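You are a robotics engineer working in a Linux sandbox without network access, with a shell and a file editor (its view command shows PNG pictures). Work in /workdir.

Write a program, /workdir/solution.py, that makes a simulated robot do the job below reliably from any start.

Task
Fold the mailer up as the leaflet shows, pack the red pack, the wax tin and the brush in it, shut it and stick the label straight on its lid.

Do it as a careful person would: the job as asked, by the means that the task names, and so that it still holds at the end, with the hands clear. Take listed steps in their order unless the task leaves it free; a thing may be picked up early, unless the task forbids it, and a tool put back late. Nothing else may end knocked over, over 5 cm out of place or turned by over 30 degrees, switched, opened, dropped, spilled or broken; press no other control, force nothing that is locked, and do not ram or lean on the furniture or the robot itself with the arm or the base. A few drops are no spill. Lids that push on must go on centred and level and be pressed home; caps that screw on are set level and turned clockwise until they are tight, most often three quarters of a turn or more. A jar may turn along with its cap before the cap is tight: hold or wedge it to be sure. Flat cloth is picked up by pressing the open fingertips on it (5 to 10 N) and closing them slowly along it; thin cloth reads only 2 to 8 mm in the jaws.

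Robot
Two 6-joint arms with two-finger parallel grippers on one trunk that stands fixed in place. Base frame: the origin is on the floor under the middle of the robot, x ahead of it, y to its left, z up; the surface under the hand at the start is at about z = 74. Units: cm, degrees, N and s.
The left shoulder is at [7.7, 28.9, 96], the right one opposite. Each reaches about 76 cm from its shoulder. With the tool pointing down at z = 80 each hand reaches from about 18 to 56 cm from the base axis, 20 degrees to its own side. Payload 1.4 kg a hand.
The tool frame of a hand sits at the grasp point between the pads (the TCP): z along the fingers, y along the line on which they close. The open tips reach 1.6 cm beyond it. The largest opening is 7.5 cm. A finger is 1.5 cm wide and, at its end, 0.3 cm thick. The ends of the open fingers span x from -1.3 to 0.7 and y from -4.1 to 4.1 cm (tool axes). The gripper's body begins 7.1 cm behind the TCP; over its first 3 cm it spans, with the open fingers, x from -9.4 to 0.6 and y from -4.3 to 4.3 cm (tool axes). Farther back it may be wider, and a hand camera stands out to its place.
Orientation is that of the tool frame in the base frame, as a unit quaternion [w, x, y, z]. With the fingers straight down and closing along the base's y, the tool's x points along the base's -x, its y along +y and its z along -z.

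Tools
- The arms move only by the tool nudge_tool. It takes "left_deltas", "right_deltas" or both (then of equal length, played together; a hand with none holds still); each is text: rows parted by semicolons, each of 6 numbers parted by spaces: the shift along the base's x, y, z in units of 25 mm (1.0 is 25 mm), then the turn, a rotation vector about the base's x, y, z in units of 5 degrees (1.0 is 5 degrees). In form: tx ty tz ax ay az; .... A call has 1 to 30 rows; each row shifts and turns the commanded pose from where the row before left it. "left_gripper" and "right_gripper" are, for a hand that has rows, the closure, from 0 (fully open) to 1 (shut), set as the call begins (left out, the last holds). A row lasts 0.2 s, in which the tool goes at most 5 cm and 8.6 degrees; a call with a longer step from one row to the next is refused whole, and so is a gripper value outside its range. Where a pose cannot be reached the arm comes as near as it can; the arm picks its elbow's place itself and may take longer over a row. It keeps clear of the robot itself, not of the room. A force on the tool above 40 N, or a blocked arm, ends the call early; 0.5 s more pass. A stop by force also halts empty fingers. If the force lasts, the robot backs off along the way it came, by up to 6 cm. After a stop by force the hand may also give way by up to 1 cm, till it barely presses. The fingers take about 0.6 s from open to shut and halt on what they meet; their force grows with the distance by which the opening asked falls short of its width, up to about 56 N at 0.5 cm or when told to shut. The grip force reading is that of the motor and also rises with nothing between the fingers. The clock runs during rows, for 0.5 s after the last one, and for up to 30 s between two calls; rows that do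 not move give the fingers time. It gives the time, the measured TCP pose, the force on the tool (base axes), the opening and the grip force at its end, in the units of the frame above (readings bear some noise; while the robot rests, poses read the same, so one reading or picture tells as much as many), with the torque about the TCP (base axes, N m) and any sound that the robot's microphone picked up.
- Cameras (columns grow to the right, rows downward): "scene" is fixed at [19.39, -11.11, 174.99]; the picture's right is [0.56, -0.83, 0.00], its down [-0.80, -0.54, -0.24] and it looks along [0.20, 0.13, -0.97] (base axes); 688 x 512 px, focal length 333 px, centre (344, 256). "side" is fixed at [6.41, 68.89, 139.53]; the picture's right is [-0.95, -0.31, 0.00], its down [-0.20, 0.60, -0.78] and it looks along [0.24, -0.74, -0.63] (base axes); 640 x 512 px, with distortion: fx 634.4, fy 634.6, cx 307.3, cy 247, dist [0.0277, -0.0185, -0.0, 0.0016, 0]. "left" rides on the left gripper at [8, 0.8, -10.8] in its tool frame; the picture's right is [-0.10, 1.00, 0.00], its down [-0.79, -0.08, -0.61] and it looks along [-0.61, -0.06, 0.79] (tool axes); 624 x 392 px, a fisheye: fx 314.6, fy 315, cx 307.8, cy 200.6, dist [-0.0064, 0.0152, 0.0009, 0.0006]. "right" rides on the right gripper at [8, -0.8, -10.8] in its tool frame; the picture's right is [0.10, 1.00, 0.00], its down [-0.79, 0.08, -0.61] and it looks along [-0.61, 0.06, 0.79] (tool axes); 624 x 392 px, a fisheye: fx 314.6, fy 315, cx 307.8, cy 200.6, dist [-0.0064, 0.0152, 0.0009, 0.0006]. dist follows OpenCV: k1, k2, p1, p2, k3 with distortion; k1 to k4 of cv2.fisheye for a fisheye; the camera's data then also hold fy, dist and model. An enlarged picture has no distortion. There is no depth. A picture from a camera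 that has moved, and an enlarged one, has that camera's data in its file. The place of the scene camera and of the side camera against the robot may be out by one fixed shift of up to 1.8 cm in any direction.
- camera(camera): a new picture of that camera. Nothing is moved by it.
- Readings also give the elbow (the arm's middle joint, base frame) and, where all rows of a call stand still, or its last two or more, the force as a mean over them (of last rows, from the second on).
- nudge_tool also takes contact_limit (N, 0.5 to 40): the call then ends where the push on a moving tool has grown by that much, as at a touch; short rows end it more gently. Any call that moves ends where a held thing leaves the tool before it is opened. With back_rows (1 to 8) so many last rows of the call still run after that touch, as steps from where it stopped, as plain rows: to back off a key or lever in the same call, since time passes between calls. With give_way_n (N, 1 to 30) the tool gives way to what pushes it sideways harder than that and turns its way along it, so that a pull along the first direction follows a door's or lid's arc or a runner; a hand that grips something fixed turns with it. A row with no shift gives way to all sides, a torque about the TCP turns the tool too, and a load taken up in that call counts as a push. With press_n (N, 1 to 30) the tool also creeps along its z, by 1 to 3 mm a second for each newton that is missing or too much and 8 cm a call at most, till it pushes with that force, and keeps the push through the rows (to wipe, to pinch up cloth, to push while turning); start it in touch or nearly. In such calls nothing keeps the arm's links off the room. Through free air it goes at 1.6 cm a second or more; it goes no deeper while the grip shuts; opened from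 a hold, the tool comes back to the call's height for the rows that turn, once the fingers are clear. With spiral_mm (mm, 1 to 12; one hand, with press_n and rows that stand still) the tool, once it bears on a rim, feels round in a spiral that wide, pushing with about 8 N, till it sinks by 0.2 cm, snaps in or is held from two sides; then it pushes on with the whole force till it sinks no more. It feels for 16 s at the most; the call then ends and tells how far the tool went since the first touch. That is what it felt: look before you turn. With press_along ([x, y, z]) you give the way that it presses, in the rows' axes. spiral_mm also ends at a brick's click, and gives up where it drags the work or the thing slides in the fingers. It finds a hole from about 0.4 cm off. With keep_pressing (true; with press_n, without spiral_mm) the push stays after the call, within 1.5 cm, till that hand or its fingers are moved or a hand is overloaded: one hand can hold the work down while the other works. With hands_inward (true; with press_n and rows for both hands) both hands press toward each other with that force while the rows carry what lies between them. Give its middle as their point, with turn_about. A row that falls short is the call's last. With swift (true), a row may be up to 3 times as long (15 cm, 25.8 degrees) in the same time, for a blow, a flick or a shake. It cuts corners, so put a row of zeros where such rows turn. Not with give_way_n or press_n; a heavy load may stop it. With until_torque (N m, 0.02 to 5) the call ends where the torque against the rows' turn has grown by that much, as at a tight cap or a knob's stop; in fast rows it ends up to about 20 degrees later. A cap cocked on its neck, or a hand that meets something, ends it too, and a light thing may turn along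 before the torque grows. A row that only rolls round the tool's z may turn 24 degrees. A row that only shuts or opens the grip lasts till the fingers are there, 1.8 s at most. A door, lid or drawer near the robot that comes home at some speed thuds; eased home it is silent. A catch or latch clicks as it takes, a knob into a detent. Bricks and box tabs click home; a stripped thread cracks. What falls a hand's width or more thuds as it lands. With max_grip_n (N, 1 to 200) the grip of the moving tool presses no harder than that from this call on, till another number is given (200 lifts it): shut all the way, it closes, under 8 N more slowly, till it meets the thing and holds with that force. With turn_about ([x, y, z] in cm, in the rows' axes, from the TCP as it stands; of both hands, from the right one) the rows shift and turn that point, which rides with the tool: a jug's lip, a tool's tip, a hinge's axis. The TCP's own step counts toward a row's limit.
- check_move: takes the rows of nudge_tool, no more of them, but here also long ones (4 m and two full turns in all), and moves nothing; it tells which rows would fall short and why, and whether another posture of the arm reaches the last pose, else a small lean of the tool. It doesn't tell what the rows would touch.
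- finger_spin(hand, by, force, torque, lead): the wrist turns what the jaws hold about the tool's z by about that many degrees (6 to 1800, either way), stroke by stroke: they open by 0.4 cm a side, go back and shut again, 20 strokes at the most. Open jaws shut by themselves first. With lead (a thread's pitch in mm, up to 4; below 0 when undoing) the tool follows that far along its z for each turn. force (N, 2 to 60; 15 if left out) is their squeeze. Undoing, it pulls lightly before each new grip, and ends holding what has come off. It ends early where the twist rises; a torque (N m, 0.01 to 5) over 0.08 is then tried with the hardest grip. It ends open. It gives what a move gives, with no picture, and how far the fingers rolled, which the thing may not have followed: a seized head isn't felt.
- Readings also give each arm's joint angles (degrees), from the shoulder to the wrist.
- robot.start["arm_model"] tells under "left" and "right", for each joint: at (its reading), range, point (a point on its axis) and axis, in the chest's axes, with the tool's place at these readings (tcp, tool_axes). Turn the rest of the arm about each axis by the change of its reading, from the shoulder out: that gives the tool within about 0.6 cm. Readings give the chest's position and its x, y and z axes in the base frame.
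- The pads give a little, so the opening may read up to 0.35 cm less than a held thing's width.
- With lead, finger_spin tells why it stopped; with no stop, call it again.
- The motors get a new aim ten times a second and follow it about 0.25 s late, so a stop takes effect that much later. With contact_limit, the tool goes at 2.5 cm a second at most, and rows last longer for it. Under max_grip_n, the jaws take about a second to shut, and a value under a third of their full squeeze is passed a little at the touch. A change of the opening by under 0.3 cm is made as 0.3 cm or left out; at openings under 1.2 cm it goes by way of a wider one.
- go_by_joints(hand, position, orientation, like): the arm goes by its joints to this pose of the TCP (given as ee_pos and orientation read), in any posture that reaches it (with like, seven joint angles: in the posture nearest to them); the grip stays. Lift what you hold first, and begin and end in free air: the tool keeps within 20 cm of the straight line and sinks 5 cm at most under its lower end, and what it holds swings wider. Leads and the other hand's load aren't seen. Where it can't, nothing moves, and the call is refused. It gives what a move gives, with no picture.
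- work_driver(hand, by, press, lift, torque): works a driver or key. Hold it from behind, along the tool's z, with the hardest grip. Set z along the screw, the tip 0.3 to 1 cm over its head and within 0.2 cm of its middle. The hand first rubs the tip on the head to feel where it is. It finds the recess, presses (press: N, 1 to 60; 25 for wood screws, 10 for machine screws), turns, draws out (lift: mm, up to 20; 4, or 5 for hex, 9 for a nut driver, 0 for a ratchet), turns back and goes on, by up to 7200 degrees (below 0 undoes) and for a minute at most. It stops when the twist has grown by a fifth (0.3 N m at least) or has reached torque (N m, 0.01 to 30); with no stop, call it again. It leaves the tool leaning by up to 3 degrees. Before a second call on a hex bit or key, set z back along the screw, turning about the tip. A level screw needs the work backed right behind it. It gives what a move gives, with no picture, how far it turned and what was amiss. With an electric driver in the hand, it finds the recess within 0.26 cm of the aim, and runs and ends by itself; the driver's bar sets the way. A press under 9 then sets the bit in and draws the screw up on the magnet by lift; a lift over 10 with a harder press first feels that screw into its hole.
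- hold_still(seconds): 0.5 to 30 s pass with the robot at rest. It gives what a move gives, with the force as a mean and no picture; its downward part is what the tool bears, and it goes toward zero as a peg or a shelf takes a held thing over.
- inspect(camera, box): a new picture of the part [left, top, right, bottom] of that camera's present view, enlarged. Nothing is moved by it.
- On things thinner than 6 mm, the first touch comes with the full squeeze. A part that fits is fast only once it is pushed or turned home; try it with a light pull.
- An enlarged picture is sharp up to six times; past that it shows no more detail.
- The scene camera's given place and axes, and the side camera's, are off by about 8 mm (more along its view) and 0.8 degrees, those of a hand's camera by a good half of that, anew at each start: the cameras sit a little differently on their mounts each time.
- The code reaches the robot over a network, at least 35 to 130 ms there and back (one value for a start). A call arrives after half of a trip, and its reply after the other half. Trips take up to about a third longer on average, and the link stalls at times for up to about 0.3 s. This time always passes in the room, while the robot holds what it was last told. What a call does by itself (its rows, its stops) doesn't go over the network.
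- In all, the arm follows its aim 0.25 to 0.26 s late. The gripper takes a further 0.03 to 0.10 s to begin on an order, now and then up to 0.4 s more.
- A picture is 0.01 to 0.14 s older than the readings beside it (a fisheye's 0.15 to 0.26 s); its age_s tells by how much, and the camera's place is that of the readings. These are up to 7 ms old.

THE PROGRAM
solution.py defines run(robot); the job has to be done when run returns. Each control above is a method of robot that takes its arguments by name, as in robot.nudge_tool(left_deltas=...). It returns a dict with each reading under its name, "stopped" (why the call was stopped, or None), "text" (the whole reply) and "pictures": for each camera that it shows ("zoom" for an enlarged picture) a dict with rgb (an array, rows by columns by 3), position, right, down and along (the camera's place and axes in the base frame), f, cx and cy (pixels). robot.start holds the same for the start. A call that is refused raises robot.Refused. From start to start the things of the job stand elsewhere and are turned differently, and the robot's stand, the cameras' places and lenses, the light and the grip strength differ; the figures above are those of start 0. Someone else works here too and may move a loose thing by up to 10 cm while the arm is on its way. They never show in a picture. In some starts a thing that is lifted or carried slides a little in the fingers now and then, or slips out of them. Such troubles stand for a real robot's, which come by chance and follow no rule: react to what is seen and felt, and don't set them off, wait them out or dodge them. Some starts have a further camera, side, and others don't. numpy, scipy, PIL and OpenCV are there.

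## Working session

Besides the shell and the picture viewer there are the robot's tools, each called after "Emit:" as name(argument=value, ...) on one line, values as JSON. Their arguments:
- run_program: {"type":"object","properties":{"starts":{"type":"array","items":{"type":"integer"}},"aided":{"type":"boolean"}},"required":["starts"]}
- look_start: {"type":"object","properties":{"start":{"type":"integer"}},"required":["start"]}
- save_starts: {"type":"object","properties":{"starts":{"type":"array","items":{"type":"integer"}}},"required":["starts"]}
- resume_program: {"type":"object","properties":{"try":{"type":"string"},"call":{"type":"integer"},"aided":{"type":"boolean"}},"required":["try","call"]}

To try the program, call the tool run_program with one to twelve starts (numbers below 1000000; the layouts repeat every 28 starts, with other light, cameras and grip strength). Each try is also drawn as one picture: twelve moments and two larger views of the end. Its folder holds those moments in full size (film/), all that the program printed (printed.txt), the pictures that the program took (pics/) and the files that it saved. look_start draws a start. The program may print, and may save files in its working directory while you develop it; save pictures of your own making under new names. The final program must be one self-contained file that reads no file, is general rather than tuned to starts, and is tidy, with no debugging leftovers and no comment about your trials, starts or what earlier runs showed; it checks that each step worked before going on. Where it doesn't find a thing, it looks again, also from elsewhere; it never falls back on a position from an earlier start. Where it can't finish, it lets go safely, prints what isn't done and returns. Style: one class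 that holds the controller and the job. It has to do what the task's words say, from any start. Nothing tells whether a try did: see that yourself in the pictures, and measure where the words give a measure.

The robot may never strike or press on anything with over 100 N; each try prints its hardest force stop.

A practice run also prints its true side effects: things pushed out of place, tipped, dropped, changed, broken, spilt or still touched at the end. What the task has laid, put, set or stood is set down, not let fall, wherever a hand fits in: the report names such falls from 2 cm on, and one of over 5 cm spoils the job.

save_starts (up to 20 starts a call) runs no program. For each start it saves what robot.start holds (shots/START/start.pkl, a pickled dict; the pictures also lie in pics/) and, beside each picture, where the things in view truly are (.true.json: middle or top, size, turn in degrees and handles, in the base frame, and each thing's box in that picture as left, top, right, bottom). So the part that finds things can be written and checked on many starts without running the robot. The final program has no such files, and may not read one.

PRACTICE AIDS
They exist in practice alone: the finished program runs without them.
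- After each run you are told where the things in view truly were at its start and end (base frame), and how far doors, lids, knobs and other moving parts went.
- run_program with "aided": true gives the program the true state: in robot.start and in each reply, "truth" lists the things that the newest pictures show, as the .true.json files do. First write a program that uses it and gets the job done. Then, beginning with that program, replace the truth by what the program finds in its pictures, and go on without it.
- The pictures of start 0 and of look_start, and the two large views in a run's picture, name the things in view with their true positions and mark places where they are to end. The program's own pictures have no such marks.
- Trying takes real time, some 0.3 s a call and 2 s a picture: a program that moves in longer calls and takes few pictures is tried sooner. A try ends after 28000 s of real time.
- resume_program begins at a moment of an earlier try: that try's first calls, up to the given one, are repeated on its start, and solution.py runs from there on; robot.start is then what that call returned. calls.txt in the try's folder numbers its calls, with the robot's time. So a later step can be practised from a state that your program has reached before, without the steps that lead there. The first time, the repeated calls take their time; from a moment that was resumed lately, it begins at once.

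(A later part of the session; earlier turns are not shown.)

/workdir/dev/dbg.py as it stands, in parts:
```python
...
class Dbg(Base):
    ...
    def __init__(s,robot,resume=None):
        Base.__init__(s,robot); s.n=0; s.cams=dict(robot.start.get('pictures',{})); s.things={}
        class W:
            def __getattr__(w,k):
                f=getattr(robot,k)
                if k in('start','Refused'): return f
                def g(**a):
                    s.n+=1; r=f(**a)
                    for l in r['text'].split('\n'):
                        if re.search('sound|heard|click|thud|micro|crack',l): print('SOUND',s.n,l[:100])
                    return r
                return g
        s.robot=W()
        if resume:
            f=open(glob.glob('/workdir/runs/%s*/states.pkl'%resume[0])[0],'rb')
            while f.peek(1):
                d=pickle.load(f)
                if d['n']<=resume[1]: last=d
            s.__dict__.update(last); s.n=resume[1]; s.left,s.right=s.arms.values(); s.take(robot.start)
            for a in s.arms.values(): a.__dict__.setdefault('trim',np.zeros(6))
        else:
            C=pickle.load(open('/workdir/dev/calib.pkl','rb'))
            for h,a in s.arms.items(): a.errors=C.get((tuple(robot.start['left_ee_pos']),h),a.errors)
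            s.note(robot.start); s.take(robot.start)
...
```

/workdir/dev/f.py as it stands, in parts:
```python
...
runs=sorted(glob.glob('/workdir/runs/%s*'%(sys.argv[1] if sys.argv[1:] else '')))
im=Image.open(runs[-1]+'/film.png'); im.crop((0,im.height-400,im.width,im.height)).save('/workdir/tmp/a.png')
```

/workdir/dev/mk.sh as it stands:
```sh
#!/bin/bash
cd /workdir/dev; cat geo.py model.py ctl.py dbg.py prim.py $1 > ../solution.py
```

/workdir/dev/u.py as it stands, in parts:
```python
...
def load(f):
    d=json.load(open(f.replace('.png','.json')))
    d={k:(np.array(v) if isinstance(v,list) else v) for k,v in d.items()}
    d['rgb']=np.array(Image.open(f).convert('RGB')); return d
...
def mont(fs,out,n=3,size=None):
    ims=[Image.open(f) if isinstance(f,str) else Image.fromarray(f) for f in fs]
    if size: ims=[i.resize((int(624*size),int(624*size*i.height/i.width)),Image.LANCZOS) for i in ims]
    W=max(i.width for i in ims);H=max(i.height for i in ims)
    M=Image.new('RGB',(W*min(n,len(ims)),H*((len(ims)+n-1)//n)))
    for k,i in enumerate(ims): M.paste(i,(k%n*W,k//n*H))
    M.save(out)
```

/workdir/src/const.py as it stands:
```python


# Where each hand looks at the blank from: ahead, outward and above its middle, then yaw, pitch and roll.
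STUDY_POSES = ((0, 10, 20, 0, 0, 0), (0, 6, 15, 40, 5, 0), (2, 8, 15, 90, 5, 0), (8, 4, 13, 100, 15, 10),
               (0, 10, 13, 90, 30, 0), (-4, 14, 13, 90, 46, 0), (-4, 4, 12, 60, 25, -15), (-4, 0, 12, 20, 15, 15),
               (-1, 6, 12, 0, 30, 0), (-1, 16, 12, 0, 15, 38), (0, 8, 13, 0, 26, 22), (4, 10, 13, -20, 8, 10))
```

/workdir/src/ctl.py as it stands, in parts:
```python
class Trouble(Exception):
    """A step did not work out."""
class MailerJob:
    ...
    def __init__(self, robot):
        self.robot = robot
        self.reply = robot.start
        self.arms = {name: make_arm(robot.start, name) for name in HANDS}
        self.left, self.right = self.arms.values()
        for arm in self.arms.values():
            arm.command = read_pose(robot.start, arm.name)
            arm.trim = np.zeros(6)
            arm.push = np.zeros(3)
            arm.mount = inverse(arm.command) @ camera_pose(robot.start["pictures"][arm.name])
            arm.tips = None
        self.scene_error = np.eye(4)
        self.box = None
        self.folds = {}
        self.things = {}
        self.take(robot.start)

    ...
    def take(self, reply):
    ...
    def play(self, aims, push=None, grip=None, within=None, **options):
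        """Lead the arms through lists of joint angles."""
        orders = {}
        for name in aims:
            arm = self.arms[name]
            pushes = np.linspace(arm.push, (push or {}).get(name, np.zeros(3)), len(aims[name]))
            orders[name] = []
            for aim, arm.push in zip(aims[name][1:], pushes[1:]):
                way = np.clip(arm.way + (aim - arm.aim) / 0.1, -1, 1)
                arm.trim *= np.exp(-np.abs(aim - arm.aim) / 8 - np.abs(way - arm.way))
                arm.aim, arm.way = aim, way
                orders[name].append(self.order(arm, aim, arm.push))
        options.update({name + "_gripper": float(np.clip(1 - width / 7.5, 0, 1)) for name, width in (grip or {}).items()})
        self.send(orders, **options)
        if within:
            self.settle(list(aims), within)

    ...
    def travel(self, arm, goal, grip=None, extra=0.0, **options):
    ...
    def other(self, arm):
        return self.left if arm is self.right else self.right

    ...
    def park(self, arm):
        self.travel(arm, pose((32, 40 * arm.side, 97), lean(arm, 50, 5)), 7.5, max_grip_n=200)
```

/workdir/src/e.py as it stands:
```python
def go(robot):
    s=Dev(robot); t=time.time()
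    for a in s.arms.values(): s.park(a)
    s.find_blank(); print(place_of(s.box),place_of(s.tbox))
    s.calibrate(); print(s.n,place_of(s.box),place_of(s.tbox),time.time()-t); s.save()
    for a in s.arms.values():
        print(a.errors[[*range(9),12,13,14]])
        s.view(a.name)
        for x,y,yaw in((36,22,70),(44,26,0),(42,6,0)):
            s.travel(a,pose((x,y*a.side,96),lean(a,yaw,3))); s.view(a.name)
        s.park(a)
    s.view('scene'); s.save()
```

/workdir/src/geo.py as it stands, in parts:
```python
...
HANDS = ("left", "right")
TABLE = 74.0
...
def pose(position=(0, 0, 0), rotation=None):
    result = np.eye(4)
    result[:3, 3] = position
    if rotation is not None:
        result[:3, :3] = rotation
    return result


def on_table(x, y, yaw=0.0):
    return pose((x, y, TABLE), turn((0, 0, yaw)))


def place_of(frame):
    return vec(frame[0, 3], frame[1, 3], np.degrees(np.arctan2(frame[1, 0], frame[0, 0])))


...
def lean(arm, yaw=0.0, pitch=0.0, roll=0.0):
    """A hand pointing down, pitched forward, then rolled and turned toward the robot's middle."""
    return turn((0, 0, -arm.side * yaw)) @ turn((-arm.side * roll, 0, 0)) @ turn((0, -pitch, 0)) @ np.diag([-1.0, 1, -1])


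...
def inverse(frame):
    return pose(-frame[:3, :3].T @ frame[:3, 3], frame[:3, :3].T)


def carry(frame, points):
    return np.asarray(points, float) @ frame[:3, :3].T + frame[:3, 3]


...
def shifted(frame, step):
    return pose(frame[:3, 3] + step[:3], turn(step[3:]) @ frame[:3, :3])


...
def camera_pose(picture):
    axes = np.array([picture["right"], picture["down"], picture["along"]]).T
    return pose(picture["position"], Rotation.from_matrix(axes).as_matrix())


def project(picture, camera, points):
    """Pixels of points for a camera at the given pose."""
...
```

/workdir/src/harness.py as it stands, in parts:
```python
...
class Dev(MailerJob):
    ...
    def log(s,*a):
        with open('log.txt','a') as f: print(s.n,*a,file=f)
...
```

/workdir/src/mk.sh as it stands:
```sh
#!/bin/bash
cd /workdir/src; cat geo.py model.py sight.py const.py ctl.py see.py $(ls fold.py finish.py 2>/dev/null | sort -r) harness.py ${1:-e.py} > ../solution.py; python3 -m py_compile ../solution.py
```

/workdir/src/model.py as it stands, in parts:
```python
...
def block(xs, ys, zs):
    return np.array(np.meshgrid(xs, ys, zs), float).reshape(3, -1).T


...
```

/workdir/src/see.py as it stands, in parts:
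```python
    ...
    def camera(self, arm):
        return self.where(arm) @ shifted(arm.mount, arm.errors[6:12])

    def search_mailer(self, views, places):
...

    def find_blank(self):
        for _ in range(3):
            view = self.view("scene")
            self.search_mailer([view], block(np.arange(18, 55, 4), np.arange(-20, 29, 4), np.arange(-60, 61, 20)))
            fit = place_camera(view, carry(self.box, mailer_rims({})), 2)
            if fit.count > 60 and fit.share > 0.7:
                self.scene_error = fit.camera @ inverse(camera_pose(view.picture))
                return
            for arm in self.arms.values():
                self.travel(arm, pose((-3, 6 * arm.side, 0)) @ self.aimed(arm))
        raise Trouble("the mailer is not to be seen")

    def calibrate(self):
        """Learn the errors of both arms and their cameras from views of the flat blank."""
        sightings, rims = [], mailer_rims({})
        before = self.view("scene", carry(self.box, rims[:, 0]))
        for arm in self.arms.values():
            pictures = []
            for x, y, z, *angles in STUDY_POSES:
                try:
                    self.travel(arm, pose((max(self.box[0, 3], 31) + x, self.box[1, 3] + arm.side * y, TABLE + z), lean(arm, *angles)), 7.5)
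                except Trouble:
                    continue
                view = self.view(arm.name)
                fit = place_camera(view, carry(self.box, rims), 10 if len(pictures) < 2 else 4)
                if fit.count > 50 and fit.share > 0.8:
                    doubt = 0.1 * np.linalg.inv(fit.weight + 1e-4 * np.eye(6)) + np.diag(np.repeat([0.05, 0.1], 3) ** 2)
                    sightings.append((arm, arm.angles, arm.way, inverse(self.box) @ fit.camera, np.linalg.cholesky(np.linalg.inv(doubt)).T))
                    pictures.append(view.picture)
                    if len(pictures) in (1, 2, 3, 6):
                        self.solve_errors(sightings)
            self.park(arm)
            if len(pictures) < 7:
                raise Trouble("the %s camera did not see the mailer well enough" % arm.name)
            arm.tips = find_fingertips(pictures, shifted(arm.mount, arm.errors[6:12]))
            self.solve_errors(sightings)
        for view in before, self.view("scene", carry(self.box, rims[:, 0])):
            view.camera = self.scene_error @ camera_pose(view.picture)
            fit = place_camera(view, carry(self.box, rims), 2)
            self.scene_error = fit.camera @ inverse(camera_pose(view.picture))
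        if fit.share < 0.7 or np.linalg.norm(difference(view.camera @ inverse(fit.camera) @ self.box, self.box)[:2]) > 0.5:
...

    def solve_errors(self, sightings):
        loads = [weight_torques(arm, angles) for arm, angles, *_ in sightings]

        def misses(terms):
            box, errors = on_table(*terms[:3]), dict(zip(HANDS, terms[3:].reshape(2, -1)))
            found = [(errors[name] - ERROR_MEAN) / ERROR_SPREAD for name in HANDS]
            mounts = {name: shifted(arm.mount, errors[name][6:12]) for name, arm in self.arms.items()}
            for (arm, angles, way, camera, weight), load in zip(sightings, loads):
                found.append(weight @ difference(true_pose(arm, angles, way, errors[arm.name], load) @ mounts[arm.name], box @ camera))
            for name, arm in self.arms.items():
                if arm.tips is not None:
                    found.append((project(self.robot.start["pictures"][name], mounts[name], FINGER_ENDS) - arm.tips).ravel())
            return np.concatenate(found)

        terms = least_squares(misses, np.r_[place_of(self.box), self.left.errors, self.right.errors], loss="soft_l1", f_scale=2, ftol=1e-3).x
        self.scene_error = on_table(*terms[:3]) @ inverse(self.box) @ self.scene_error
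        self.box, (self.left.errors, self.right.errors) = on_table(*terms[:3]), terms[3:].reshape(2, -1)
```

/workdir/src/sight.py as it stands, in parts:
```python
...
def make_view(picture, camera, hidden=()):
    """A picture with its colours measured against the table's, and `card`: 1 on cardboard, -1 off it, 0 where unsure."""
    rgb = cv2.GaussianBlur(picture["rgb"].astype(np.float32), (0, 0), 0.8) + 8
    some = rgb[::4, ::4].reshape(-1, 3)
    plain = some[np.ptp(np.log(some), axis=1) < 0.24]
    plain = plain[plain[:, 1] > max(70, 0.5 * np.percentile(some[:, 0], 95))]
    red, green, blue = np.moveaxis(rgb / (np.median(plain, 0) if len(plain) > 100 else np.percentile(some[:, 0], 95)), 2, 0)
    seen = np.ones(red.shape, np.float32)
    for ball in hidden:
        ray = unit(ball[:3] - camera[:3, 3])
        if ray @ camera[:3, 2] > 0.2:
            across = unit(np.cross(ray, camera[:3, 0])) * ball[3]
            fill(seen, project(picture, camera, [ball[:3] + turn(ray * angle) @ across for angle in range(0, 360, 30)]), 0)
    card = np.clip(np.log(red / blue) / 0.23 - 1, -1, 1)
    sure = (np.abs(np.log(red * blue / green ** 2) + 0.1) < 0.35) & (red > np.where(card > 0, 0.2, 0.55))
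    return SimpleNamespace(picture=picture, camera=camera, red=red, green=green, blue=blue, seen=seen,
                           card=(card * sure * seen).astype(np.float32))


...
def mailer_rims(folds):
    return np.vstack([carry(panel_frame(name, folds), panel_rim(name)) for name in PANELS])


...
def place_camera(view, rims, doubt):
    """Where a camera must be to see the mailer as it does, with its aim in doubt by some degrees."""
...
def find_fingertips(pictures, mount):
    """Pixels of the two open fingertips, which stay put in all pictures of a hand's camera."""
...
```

Emit:
run_program(starts=[14,17,1,9], aided=true)

```text
start 14: the program ran to its end; ended at 13 s after 6 calls; force stops 0; side effects: none; picture: runs/092_start14/film.png
truly, at the start (base frame, cm): mailer middle [27.2, 16.4, 74.1], turned -111.0 degrees; red pack middle [52.1, -19.0, 74.8], turned 16.0 degrees; mailer inside top [27.6, 16.3, 74.3], turned -111.0 degrees; wax tin middle [34.4, -13.0, 74.8], turned -175.0 degrees; brush middle [42.8, -9.8, 74.9], turned -169.0 degrees; label middle [32.1, 49.1, 81.5], turned -57.0 degrees; mailer right back ear middle [31.1, 2.2, 74.1], turned to 0.0 degrees (shut 90.0, open 0.0); mailer right lid wing middle [39.7, 0.0, 74.1], turned to 0.0 degrees (shut 90.0, open 0.0); mailer right inner wall middle [20.2, -2.2, 74.1], turned to 0.0 degrees (shut 90.0, open 0.0); mailer right wall top middle [21.4, 1.0, 74.1], turned to 0.0 degrees (shut 90.0, open 0.0); mailer right outer wall middle [22.7, 4.3, 74.1], turned to -0.0 degrees (shut 90.0, open 0.0); mailer back wall middle [35.5, 13.3, 74.1], turned to -0.0 degrees (shut 90.0, open 0.0); mailer front wall middle [19.0, 19.5, 74.1], turned to 0.0 degrees (shut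 90.0, open 0.0); mailer left outer wall middle [31.8, 28.6, 74.1], turned to -0.0 degrees (shut 90.0, open 0.0); mailer left back ear middle [39.5, 24.6, 74.1], turned to 0.0 degrees (shut 90.0, open 0.0); mailer left front ear middle [23.3, 30.7, 74.1], turned to -0.0 degrees (shut 90.0, open 0.0)
truly, at the end (base frame, cm): mailer middle [27.2, 16.4, 74.1], turned -111.0 degrees; red pack middle [52.1, -19.0, 74.8], turned 16.0 degrees; mailer inside top [27.6, 16.3, 74.3], turned -111.0 degrees; wax tin middle [34.4, -13.0, 74.8], turned -175.0 degrees; brush middle [42.8, -9.8, 74.9], turned -169.0 degrees; label middle [32.1, 49.1, 81.5], turned -57.0 degrees; mailer left outer wall middle [31.8, 28.6, 74.1], turned to -0.0 degrees (shut 90.0, open 0.0); mailer left wall top middle [33.0, 31.9, 74.1], turned to 0.0 degrees (shut 90.0, open 0.0); mailer left inner wall middle [34.2, 35.1, 74.1], turned to 0.0 degrees (shut 90.0, open 0.0); mailer left front ear middle [23.3, 30.7, 74.1], turned to -0.0 degrees (shut 90.0, open 0.0); mailer left back ear middle [39.5, 24.6, 74.1], turned to 0.0 degrees (shut 90.0, open 0.0); mailer front wall middle [19.0, 19.5, 74.1], turned to 0.0 degrees (shut 90.0, open 0.0); mailer back wall middle [35.5, 13.3, 74.1], turned to -0.0 degrees (shut 90.0, open 0.0); label feeder middle [35.5, 51.2, 77.7], turned -57.0 degrees; mailer left lid wing middle [47.4, 20.6, 74.1], turned to 0.0 degrees (shut 90.0, open 0.0); mailer lid middle [43.5, 10.3, 74.1], turned to -0.0 degrees (shut 90.0, open 0.0)
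truly, parts that move: mailer right back ear turns from 90 (shut) to 0 (open) degrees: 0 at the start, 0 to 0 on the way, 0 at the end; mailer right lid wing turns from 90 (shut) to 0 (open) degrees: 0 at the start, 0 to 0 on the way, 0 at the end; mailer right inner wall turns from 90 (shut) to 0 (open) degrees: 0 at the start, 0 to 0 on the way, 0 at the end; mailer right wall top turns from 90 (shut) to 0 (open) degrees: 0 at the start, 0 to 0 on the way, 0 at the end; mailer right outer wall turns from 90 (shut) to 0 (open) degrees: -0 at the start, -0 to -0 on the way, -0 at the end; mailer back wall turns from 90 (shut) to 0 (open) degrees: -0 at the start, -0 to -0 on the way, -0 at the end; mailer front wall turns from 90 (shut) to 0 (open) degrees: 0 at the start, 0 to 0 on the way, 0 at the end; mailer left outer wall turns from 90 (shut) to 0 (open) degrees: -0 at the start, -0 to -0 on the way, -0 at the end
[ 26.25  19.75 -21.  ] [ 27.2  16.4 -21. ]
FAILED KeyError('left_joint angles') [('go', 837), ('calibrate', 755), ('view', 824), ('view', 707), ('take', 479)]

start 17: the program ran to its end; ended at 11 s after 6 calls; force stops 0; side effects: none; picture: runs/092_start17/film.png
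truly, at the start (base frame, cm): mailer middle [32.8, 17.3, 74.1], turned -73.0 degrees; red pack middle [42.9, -16.6, 74.8], turned 66.0 degrees; mailer inside top [33.2, 17.4, 74.3], turned -73.0 degrees; wax tin middle [50.8, -2.6, 74.8], turned -151.0 degrees; brush middle [51.4, -17.9, 74.9], turned 176.0 degrees; label middle [46.1, 45.8, 81.5], turned -92.0 degrees; mailer left outer wall middle [29.1, 29.7, 74.1], turned to -0.0 degrees (shut 90.0, open 0.0); mailer left wall top middle [28.1, 33.1, 74.1], turned to 0.0 degrees (shut 90.0, open 0.0); mailer left front ear middle [21.1, 26.3, 74.1], turned to -0.0 degrees (shut 90.0, open 0.0); mailer left back ear middle [37.6, 31.3, 74.1], turned to 0.0 degrees (shut 90.0, open 0.0); mailer left inner wall middle [27.1, 36.4, 74.1], turned to 0.0 degrees (shut 90.0, open 0.0); mailer front wall middle [24.4, 14.8, 74.1], turned to 0.0 degrees (shut 90.0, open 0.0); mailer back wall middle [41.3, 19.9, 74.1], turned to -0.0 degrees (shut 90.0, open 0.0); mailer left lid wing middle [46.4, 32.9, 74.1], turned to 0.0 degrees (shut 90.0, open 0.0); mailer lid middle [49.5, 22.4, 74.1], turned to -0.0 degrees (shut 90.0, open 0.0); mailer right outer wall middle [36.6, 4.9, 74.1], turned to -0.0 degrees (shut 90.0, open 0.0)
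truly, at the end (base frame, cm): mailer middle [32.8, 17.3, 74.1], turned -73.0 degrees; red pack middle [42.9, -16.6, 74.8], turned 66.0 degrees; mailer inside top [33.2, 17.4, 74.3], turned -73.0 degrees; wax tin middle [50.8, -2.6, 74.8], turned -151.0 degrees; brush middle [51.4, -17.9, 74.9], turned 176.0 degrees; label middle [46.1, 45.8, 81.5], turned -92.0 degrees; mailer left outer wall middle [29.1, 29.7, 74.1], turned to -0.0 degrees (shut 90.0, open 0.0); mailer left wall top middle [28.1, 33.1, 74.1], turned to 0.0 degrees (shut 90.0, open 0.0); mailer left back ear middle [37.6, 31.3, 74.1], turned to 0.0 degrees (shut 90.0, open 0.0); mailer left inner wall middle [27.1, 36.4, 74.1], turned to 0.0 degrees (shut 90.0, open 0.0); mailer left front ear middle [21.1, 26.3, 74.1], turned to -0.0 degrees (shut 90.0, open 0.0); mailer back wall middle [41.3, 19.9, 74.1], turned to -0.0 degrees (shut 90.0, open 0.0); mailer front wall middle [24.4, 14.8, 74.1], turned to 0.0 degrees (shut 90.0, open 0.0); mailer left lid wing middle [46.4, 32.9, 74.1], turned to 0.0 degrees (shut 90.0, open 0.0); mailer lid middle [49.5, 22.4, 74.1], turned to -0.0 degrees (shut 90.0, open 0.0); mailer right outer wall middle [36.6, 4.9, 74.1], turned to -0.0 degrees (shut 90.0, open 0.0)
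truly, parts that move: mailer left outer wall turns from 90 (shut) to 0 (open) degrees: -0 at the start, -0 to -0 on the way, -0 at the end; mailer left wall top turns from 90 (shut) to 0 (open) degrees: 0 at the start, 0 to 0 on the way, 0 at the end; mailer left front ear turns from 90 (shut) to 0 (open) degrees: -0 at the start, -0 to -0 on the way, -0 at the end; mailer left back ear turns from 90 (shut) to 0 (open) degrees: 0 at the start, 0 to 0 on the way, 0 at the end; mailer left inner wall turns from 90 (shut) to 0 (open) degrees: 0 at the start, 0 to 0 on the way, 0 at the end; mailer front wall turns from 90 (shut) to 0 (open) degrees: 0 at the start, 0 to 0 on the way, 0 at the end; mailer back wall turns from 90 (shut) to 0 (open) degrees: -0 at the start, -0 to -0 on the way, -0 at the end; mailer left lid wing turns from 90 (shut) to 0 (open) degrees: 0 at the start, 0 to 0 on the way, 0 at the end
[31.5  17.25 17.  ] [32.8 17.3 17. ]
FAILED KeyError('left_joint angles') [('go', 837), ('calibrate', 755), ('view', 824), ('view', 707), ('take', 479)]

start 1: the program ran to its end; ended at 22 s after 11 calls; force stops 0; side effects: none; picture: runs/092_start1/film.png
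truly, at the start (base frame, cm): mailer middle [26.6, -4.7, 74.1], turned -121.0 degrees; red pack middle [24.3, -34.8, 74.8], turned -85.0 degrees; mailer inside top [27.0, -4.9, 74.3], turned -121.0 degrees; wax tin middle [34.0, -39.0, 74.8], turned -96.0 degrees; brush middle [49.6, -31.2, 74.9], turned 109.0 degrees; label middle [43.6, 18.7, 81.5], turned -90.0 degrees; mailer left outer wall middle [33.3, 6.5, 74.1], turned to -0.0 degrees (shut 90.0, open 0.0); mailer front wall middle [19.1, -0.2, 74.1], turned to 0.0 degrees (shut 90.0, open 0.0); mailer left front ear middle [25.3, 10.1, 74.1], turned to -0.0 degrees (shut 90.0, open 0.0); mailer left wall top middle [35.1, 9.5, 74.1], turned to 0.0 degrees (shut 90.0, open 0.0); mailer back wall middle [34.2, -9.2, 74.1], turned to -0.0 degrees (shut 90.0, open 0.0); mailer left back ear middle [40.2, 1.2, 74.1], turned to 0.0 degrees (shut 90.0, open 0.0); mailer right lid wing middle [36.0, -23.1, 74.1], turned to 0.0 degrees (shut 90.0, open 0.0); mailer left inner wall middle [36.8, 12.4, 74.1], turned to 0.0 degrees (shut 90.0, open 0.0); mailer right back ear middle [27.9, -19.4, 74.1], turned to 0.0 degrees (shut 90.0, open 0.0); mailer right front ear middle [13.0, -10.5, 74.1], turned to -0.0 degrees (shut 90.0, open 0.0)
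truly, at the end (base frame, cm): mailer middle [26.6, -4.7, 74.1], turned -121.0 degrees; red pack middle [24.3, -34.8, 74.8], turned -85.0 degrees; mailer inside top [27.0, -4.9, 74.3], turned -121.0 degrees; wax tin middle [34.0, -39.0, 74.8], turned -96.0 degrees; brush middle [49.6, -31.2, 74.9], turned 109.0 degrees; label middle [43.6, 18.7, 81.5], turned -90.0 degrees; mailer right inner wall middle [16.4, -21.7, 74.1], turned to 0.0 degrees (shut 90.0, open 0.0); mailer right lid wing middle [36.0, -23.1, 74.1], turned to 0.0 degrees (shut 90.0, open 0.0)
truly, parts that move: mailer left outer wall turns from 90 (shut) to 0 (open) degrees: -0 at the start, -0 to -0 on the way, -0 at the end; mailer front wall turns from 90 (shut) to 0 (open) degrees: 0 at the start, 0 to 0 on the way, 0 at the end; mailer left front ear turns from 90 (shut) to 0 (open) degrees: -0 at the start, -0 to -0 on the way, -0 at the end; mailer left wall top turns from 90 (shut) to 0 (open) degrees: 0 at the start, 0 to 0 on the way, 0 at the end; mailer back wall turns from 90 (shut) to 0 (open) degrees: -0 at the start, -0 to -0 on the way, -0 at the end; mailer left back ear turns from 90 (shut) to 0 (open) degrees: 0 at the start, 0 to 0 on the way, 0 at the end; mailer right lid wing turns from 90 (shut) to 0 (open) degrees: 0 at the start, 0 to 0 on the way, 0 at the end; mailer left inner wall turns from 90 (shut) to 0 (open) degrees: 0 at the start, 0 to 0 on the way, 0 at the end
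FAILED Trouble('the mailer is not to be seen') [('go', 836), ('find_blank', 742)]

start 9: the program ran to its end; ended at 14 s after 6 calls; force stops 0; side effects: none; picture: runs/092_start9/film.png
truly, at the start (base frame, cm): mailer middle [28.1, 9.2, 74.1], turned -63.0 degrees; red pack middle [43.7, -18.5, 74.8], turned -157.0 degrees; mailer inside top [28.5, 9.4, 74.3], turned -63.0 degrees; wax tin middle [27.8, -25.0, 74.8], turned -5.0 degrees; brush middle [49.6, -28.5, 74.9], turned -167.0 degrees; label middle [25.2, 37.0, 81.5], turned -70.0 degrees; mailer back wall middle [36.0, 13.2, 74.1], turned to -0.0 degrees (shut 90.0, open 0.0); mailer right inner wall middle [37.0, -8.6, 74.1], turned to 0.0 degrees (shut 90.0, open 0.0); mailer right wall top middle [35.5, -5.5, 74.1], turned to 0.0 degrees (shut 90.0, open 0.0); mailer right front ear middle [25.7, -5.4, 74.1], turned to -0.0 degrees (shut 90.0, open 0.0); mailer right outer wall middle [33.9, -2.4, 74.1], turned to -0.0 degrees (shut 90.0, open 0.0); mailer left back ear middle [30.5, 23.8, 74.1], turned to 0.0 degrees (shut 90.0, open 0.0); mailer front wall middle [20.3, 5.3, 74.1], turned to 0.0 degrees (shut 90.0, open 0.0); mailer right back ear middle [41.2, 2.4, 74.1], turned to 0.0 degrees (shut 90.0, open 0.0); mailer left outer wall middle [22.3, 20.9, 74.1], turned to -0.0 degrees (shut 90.0, open 0.0); mailer lid middle [43.7, 17.0, 74.1], turned to -0.0 degrees (shut 90.0, open 0.0)
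truly, at the end (base frame, cm): mailer middle [28.1, 9.2, 74.1], turned -63.0 degrees; red pack middle [43.7, -18.5, 74.8], turned -157.0 degrees; mailer inside top [28.5, 9.4, 74.3], turned -63.0 degrees; wax tin middle [27.8, -25.0, 74.8], turned -5.0 degrees; brush middle [49.6, -28.5, 74.9], turned -167.0 degrees; label middle [25.2, 37.0, 81.5], turned -70.0 degrees; mailer left back ear middle [30.5, 23.8, 74.1], turned to 0.0 degrees (shut 90.0, open 0.0); mailer back wall middle [36.0, 13.2, 74.1], turned to -0.0 degrees (shut 90.0, open 0.0); mailer left outer wall middle [22.3, 20.9, 74.1], turned to -0.0 degrees (shut 90.0, open 0.0); mailer left lid wing middle [38.8, 26.9, 74.1], turned to 0.0 degrees (shut 90.0, open 0.0); mailer left wall top middle [20.7, 24.0, 74.1], turned to 0.0 degrees (shut 90.0, open 0.0); mailer lid middle [43.7, 17.0, 74.1], turned to -0.0 degrees (shut 90.0, open 0.0); mailer left inner wall middle [19.2, 27.1, 74.1], turned to 0.0 degrees (shut 90.0, open 0.0); label feeder middle [29.0, 38.4, 77.7], turned -70.0 degrees; mailer left front ear middle [15.0, 16.1, 74.1], turned to -0.0 degrees (shut 90.0, open 0.0); mailer front wall middle [20.3, 5.3, 74.1], turned to 0.0 degrees (shut 90.0, open 0.0)
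truly, parts that move: mailer back wall turns from 90 (shut) to 0 (open) degrees: -0 at the start, -0 to -0 on the way, -0 at the end; mailer right inner wall turns from 90 (shut) to 0 (open) degrees: 0 at the start, 0 to 0 on the way, 0 at the end; mailer right wall top turns from 90 (shut) to 0 (open) degrees: 0 at the start, 0 to 0 on the way, 0 at the end; mailer right front ear turns from 90 (shut) to 0 (open) degrees: -0 at the start, -0 to -0 on the way, -0 at the end; mailer right outer wall turns from 90 (shut) to 0 (open) degrees: -0 at the start, -0 to -0 on the way, -0 at the end; mailer left back ear turns from 90 (shut) to 0 (open) degrees: 0 at the start, 0 to 0 on the way, 0 at the end; mailer front wall turns from 90 (shut) to 0 (open) degrees: 0 at the start, 0 to 0 on the way, 0 at the end; mailer right back ear turns from 90 (shut) to 0 (open) degrees: 0 at the start, 0 to 0 on the way, 0 at the end
[27.75  9.25 27.  ] [28.1  9.2 27. ]
FAILED KeyError('left_joint angles') [('go', 837), ('calibrate', 755), ('view', 824), ('view', 707), ('take', 479)]
```

```bash
cd /workdir/src; cat > lib.py <<'E'
import pickle,sys,time,glob
for f in('geo','model','sight','const'): exec(open(f'/workdir/src/{f}.py').read())
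sys.path.append('/workdir/dev'); from u import mont
np.set_printoptions(precision=2,suppress=True,linewidth=200)
def rundir(r): 
    a=str(r).split('_'); return sorted(glob.glob('/workdir/runs/%s_start%s'%('*' if a[0]=='l' else '%03d'%int(a[0]),a[1] if a[1:] else '*')))[-1]
def recs(r):
    f=open(rundir(r)+'/views.pkl','rb'); o=[]
    while f.peek(1): o.append(pickle.load(f))
    return o
def mk(d):
    p=dict(d['picture']); p['rgb']=cv2.imdecode(p['rgb'],1)[...,::-1].copy(); v=make_view(p,d['camera'])
    v.seen=np.unpackbits(d['seen'])[:v.card.size].reshape(v.card.shape).astype(np.float32); v.card*=v.seen; v.d=d; return v
def draw(v,box=None,folds=None,ev=False):
    d=v.d; im=v.picture['rgb'].copy() if ev is False else np.repeat((np.clip(v.card if ev is True else ev,-1,1)*127+128).astype(np.uint8)[...,None],3,2)
    box=d['box'] if box is None else box
    if box is not None:
        for q in project(v.picture,v.camera,carry(box,mailer_rims(d['folds'] if folds is None else folds)[:,0])): cv2.circle(im,tuple(np.clip(q,-9,999).round().astype(int)),1,(255,0,255))
    cv2.putText(im,'%d %s'%(d['n'],d['name']),(5,25),0,.9,(255,255,0),2); return im
def show(ims,n=3,k=.7): mont(ims,'/workdir/tmp/a.png',n,k)
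E
python3 -c "
from lib import *
V=[mk(recs('92_%d'%s)[0]) for s in(1,14,17)]
show([draw(v) for v in V]+[draw(v,ev=True) for v in V],3,.6)"
```

```text
(no output)
```

View /workdir/tmp/a.png

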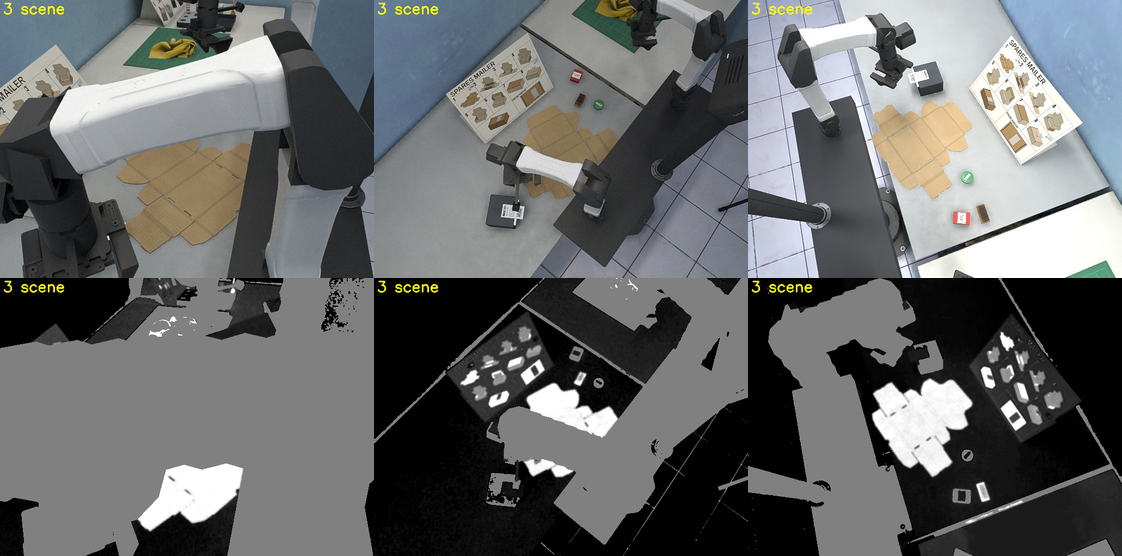

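```bash
cd /workdir/src; python3 - <<'E'
s=open('sight.py').read()
s=s.replace("card=(card * sure * seen).astype(np.float32))","card=(card * sure * np.maximum(seen, card > 0)).astype(np.float32))")
open('sight.py','w').write(s)
s=open('see.py').read()
s=s.replace('''            arm = self.arms[name]
            picture = self.take(self.robot.camera(camera=name))["pictures"][name]
            return make_view(picture, self.camera(arm), hidden)''','''            return make_view(self.robot.camera(camera=name)["pictures"][name], self.camera(self.arms[name]), hidden)''')
a=s.index("    def find_blank"); b=s.index("    def solve_errors")
s=s[:a]+'''    def find_blank(self):
        for arm in self.arms.values():
            self.travel(arm, pose((33, 30 * arm.side, 97), lean(arm, 60, 3)), 7.5)
        self.search_mailer([self.view(name) for name in ("scene", *HANDS)],
                           block(np.arange(20, 51, 5), np.arange(-15, 26, 5), np.arange(-40, 41, 20)))

    def calibrate(self):
        """Learn the errors of both arms and their cameras from views of the flat blank."""
        self.find_blank()
        sightings, pictures, rims = [], {name: [] for name in HANDS}, mailer_rims({})
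        for arm, poses in ((self.left, STUDY_POSES), (self.right, STUDY_POSES), (self.left, STUDY_POSES[1:3])):
            self.park(self.other(arm))
            for x, y, z, *angles in poses:
                try:
                    self.travel(arm, pose((max(self.box[0, 3], 31) + x, self.box[1, 3] + arm.side * y, TABLE + z), lean(arm, *angles)))
                except Trouble:
                    continue
                view = self.view(arm.name)
                fit = place_camera(view, carry(self.box, rims), 10 if len(pictures[arm.name]) < 2 else 4)
                if fit.count > 50 and fit.share > 0.8:
                    doubt = 0.1 * np.linalg.inv(fit.weight + 1e-4 * np.eye(6)) + np.diag(np.repeat([0.05, 0.1], 3) ** 2)
                    sightings.append((arm, arm.angles, arm.way, inverse(self.box) @ fit.camera, np.linalg.cholesky(np.linalg.inv(doubt)).T))
                    pictures[arm.name].append(view.picture)
                    if len(pictures[arm.name]) in (1, 2, 3, 6):
                        self.solve_errors(sightings)
            if len(pictures[arm.name]) < 7 or sightings[-1][0] is not arm:
                raise Trouble("the %s camera did not see the mailer well enough" % arm.name)
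            arm.tips = find_fingertips(pictures[arm.name], shifted(arm.mount, arm.errors[6:12]))
            misfit = self.solve_errors(sightings)
        self.log('calibrated', misfit, len(sightings))
        if misfit > 2:
            raise Trouble("the views of the mailer do not agree")
        self.calibrate_scene()
        self.park(self.left)
        self.calibrate_scene()

    def calibrate_scene(self):
        rims = carry(self.box, mailer_rims(self.folds))
        view = self.view("scene", rims[:, 0])
        fit = place_camera(view, rims, 2)
        self.log('scene', fit.count, fit.share, fit.terms)
        if fit.count > 100 and fit.share > 0.8:
            self.scene_error = fit.camera @ inverse(camera_pose(view.picture))
            self.cameras = ("scene", *HANDS)

'''+s[b:]
s=s.replace('''        terms = least_squares(misses, np.r_[place_of(self.box), self.left.errors, self.right.errors], loss="soft_l1", f_scale=2, ftol=1e-3).x
        self.scene_error = on_table(*terms[:3]) @ inverse(self.box) @ self.scene_error
        self.box, (self.left.errors, self.right.errors) = on_table(*terms[:3]), terms[3:].reshape(2, -1)
''','''        best = least_squares(misses, np.r_[place_of(self.box), self.left.errors, self.right.errors], loss="soft_l1", f_scale=2, ftol=1e-3)
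        self.box, (self.left.errors, self.right.errors) = on_table(*best.x[:3]), best.x[3:].reshape(2, -1)
        return np.sqrt(np.mean(best.fun ** 2))
''')
open('see.py','w').write(s)
s=open('ctl.py').read()
s=s.replace("        self.box = None\n","        self.cameras = HANDS\n        self.box = None\n")
open('ctl.py','w').write(s)
s=open('e.py').read()
s=s.replace("    for a in s.arms.values(): s.park(a)\n    s.find_blank(); print(place_of(s.box),place_of(s.tbox))\n","")
open('e.py','w').write(s)
E
./mk.sh
```

```text
(no output)
```

Emit:
run_program(starts=[1], aided=true)

```text
start 1: the program ran to its end; ended at 139 s after 68 calls; force stops 0; side effects: none; picture: runs/093_start1/film.png
truly, at the start (base frame, cm): mailer middle [26.6, -4.7, 74.1], turned -121.0 degrees; red pack middle [24.3, -34.8, 74.8], turned -85.0 degrees; mailer inside top [27.0, -4.9, 74.3], turned -121.0 degrees; wax tin middle [34.0, -39.0, 74.8], turned -96.0 degrees; brush middle [49.6, -31.2, 74.9], turned 109.0 degrees; label middle [43.6, 18.7, 81.5], turned -90.0 degrees; mailer left outer wall middle [33.3, 6.5, 74.1], turned to -0.0 degrees (shut 90.0, open 0.0); mailer front wall middle [19.1, -0.2, 74.1], turned to 0.0 degrees (shut 90.0, open 0.0); mailer left front ear middle [25.3, 10.1, 74.1], turned to -0.0 degrees (shut 90.0, open 0.0); mailer left wall top middle [35.1, 9.5, 74.1], turned to 0.0 degrees (shut 90.0, open 0.0); mailer back wall middle [34.2, -9.2, 74.1], turned to -0.0 degrees (shut 90.0, open 0.0); mailer left back ear middle [40.2, 1.2, 74.1], turned to 0.0 degrees (shut 90.0, open 0.0); mailer right lid wing middle [36.0, -23.1, 74.1], turned to 0.0 degrees (shut 90.0, open 0.0); mailer left inner wall middle [36.8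, 12.4, 74.1], turned to 0.0 degrees (shut 90.0, open 0.0); mailer right back ear middle [27.9, -19.4, 74.1], turned to 0.0 degrees (shut 90.0, open 0.0); mailer right front ear middle [13.0, -10.5, 74.1], turned to -0.0 degrees (shut 90.0, open 0.0)
truly, at the end (base frame, cm): mailer middle [26.6, -4.7, 74.1], turned -121.0 degrees; red pack middle [24.3, -34.8, 74.8], turned -85.0 degrees; mailer inside top [27.0, -4.9, 74.3], turned -121.0 degrees; wax tin middle [34.0, -39.0, 74.8], turned -96.0 degrees; brush middle [49.6, -31.2, 74.9], turned 109.0 degrees; label middle [43.6, 18.7, 81.5], turned -90.0 degrees; label feeder middle [47.7, 18.7, 77.7], turned -90.0 degrees; mailer left inner wall middle [36.8, 12.4, 74.1], turned to 0.0 degrees (shut 90.0, open 0.0); mailer right lid wing middle [36.0, -23.1, 74.1], turned to 0.0 degrees (shut 90.0, open 0.0); mailer left wall top middle [35.1, 9.5, 74.1], turned to 0.0 degrees (shut 90.0, open 0.0); mailer right back ear middle [27.9, -19.4, 74.1], turned to 0.0 degrees (shut 90.0, open 0.0); mailer left outer wall middle [33.3, 6.5, 74.1], turned to -0.0 degrees (shut 90.0, open 0.0); mailer left front ear middle [25.3, 10.1, 74.1], turned to -0.0 degrees (shut 90.0, open 0.0); mailer right inner wall middle [16.4, -21.7, 74.1], turned to 0.0 degrees (shut 90.0, open 0.0); mailer left back ear middle [40.2, 1.2, 74.1], turned to 0.0 degrees (shut 90.0, open 0.0); mailer right wall top middle [18.2, -18.8, 74.1], turned to 0.0 degrees (shut 90.0, open 0.0)
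truly, parts that move: mailer left outer wall turns from 90 (shut) to 0 (open) degrees: -0 at the start, -0 to -0 on the way, -0 at the end; mailer front wall turns from 90 (shut) to 0 (open) degrees: 0 at the start, 0 to 0 on the way, 0 at the end; mailer left front ear turns from 90 (shut) to 0 (open) degrees: -0 at the start, -0 to -0 on the way, -0 at the end; mailer left wall top turns from 90 (shut) to 0 (open) degrees: 0 at the start, 0 to 0 on the way, 0 at the end; mailer back wall turns from 90 (shut) to 0 (open) degrees: -0 at the start, -0 to -0 on the way, -0 at the end; mailer left back ear turns from 90 (shut) to 0 (open) degrees: 0 at the start, 0 to 0 on the way, 0 at the end; mailer right lid wing turns from 90 (shut) to 0 (open) degrees: 0 at the start, 0 to 0 on the way, 0 at the end; mailer left inner wall turns from 90 (shut) to 0 (open) degrees: 0 at the start, 0 to 0 on the way, 0 at the end
63 [ 26.55  -4.71 -31.08] [ 26.6  -4.7 -31. ] 191.82139134407043
[ 0.06  0.69  0.02  1.14 -0.11 -1.05  0.15 -0.36 -0.09  0.53 -0.07  0.2 ]
FAILED Trouble('the left arm cannot reach [42.  6. 96.]') [('go', 841), ('travel', 661), ('route', 614)]
```

```bash
cd /workdir/src; cat ../runs/093_start1/log.txt; sed -i 's/for x,y,yaw in((36,22,70),(44,26,0),(42,6,0)):/for x,y,yaw in((34,22,70),(44,32,0),(40,8,0)):/; s/y\*a.side,96),lean(a,yaw,3)/y*a.side,95),lean(a,yaw,10)/' e.py; ./mk.sh
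```

```text
60 calibrated 0.9298274624626033 26
61 scene 175 1.0 [ 0.57 -0.1   0.43  0.06  0.07 -0.47]
63 scene 56 1.0 [-0.3   0.22  0.16 -0.05 -0.22 -0.01]
```

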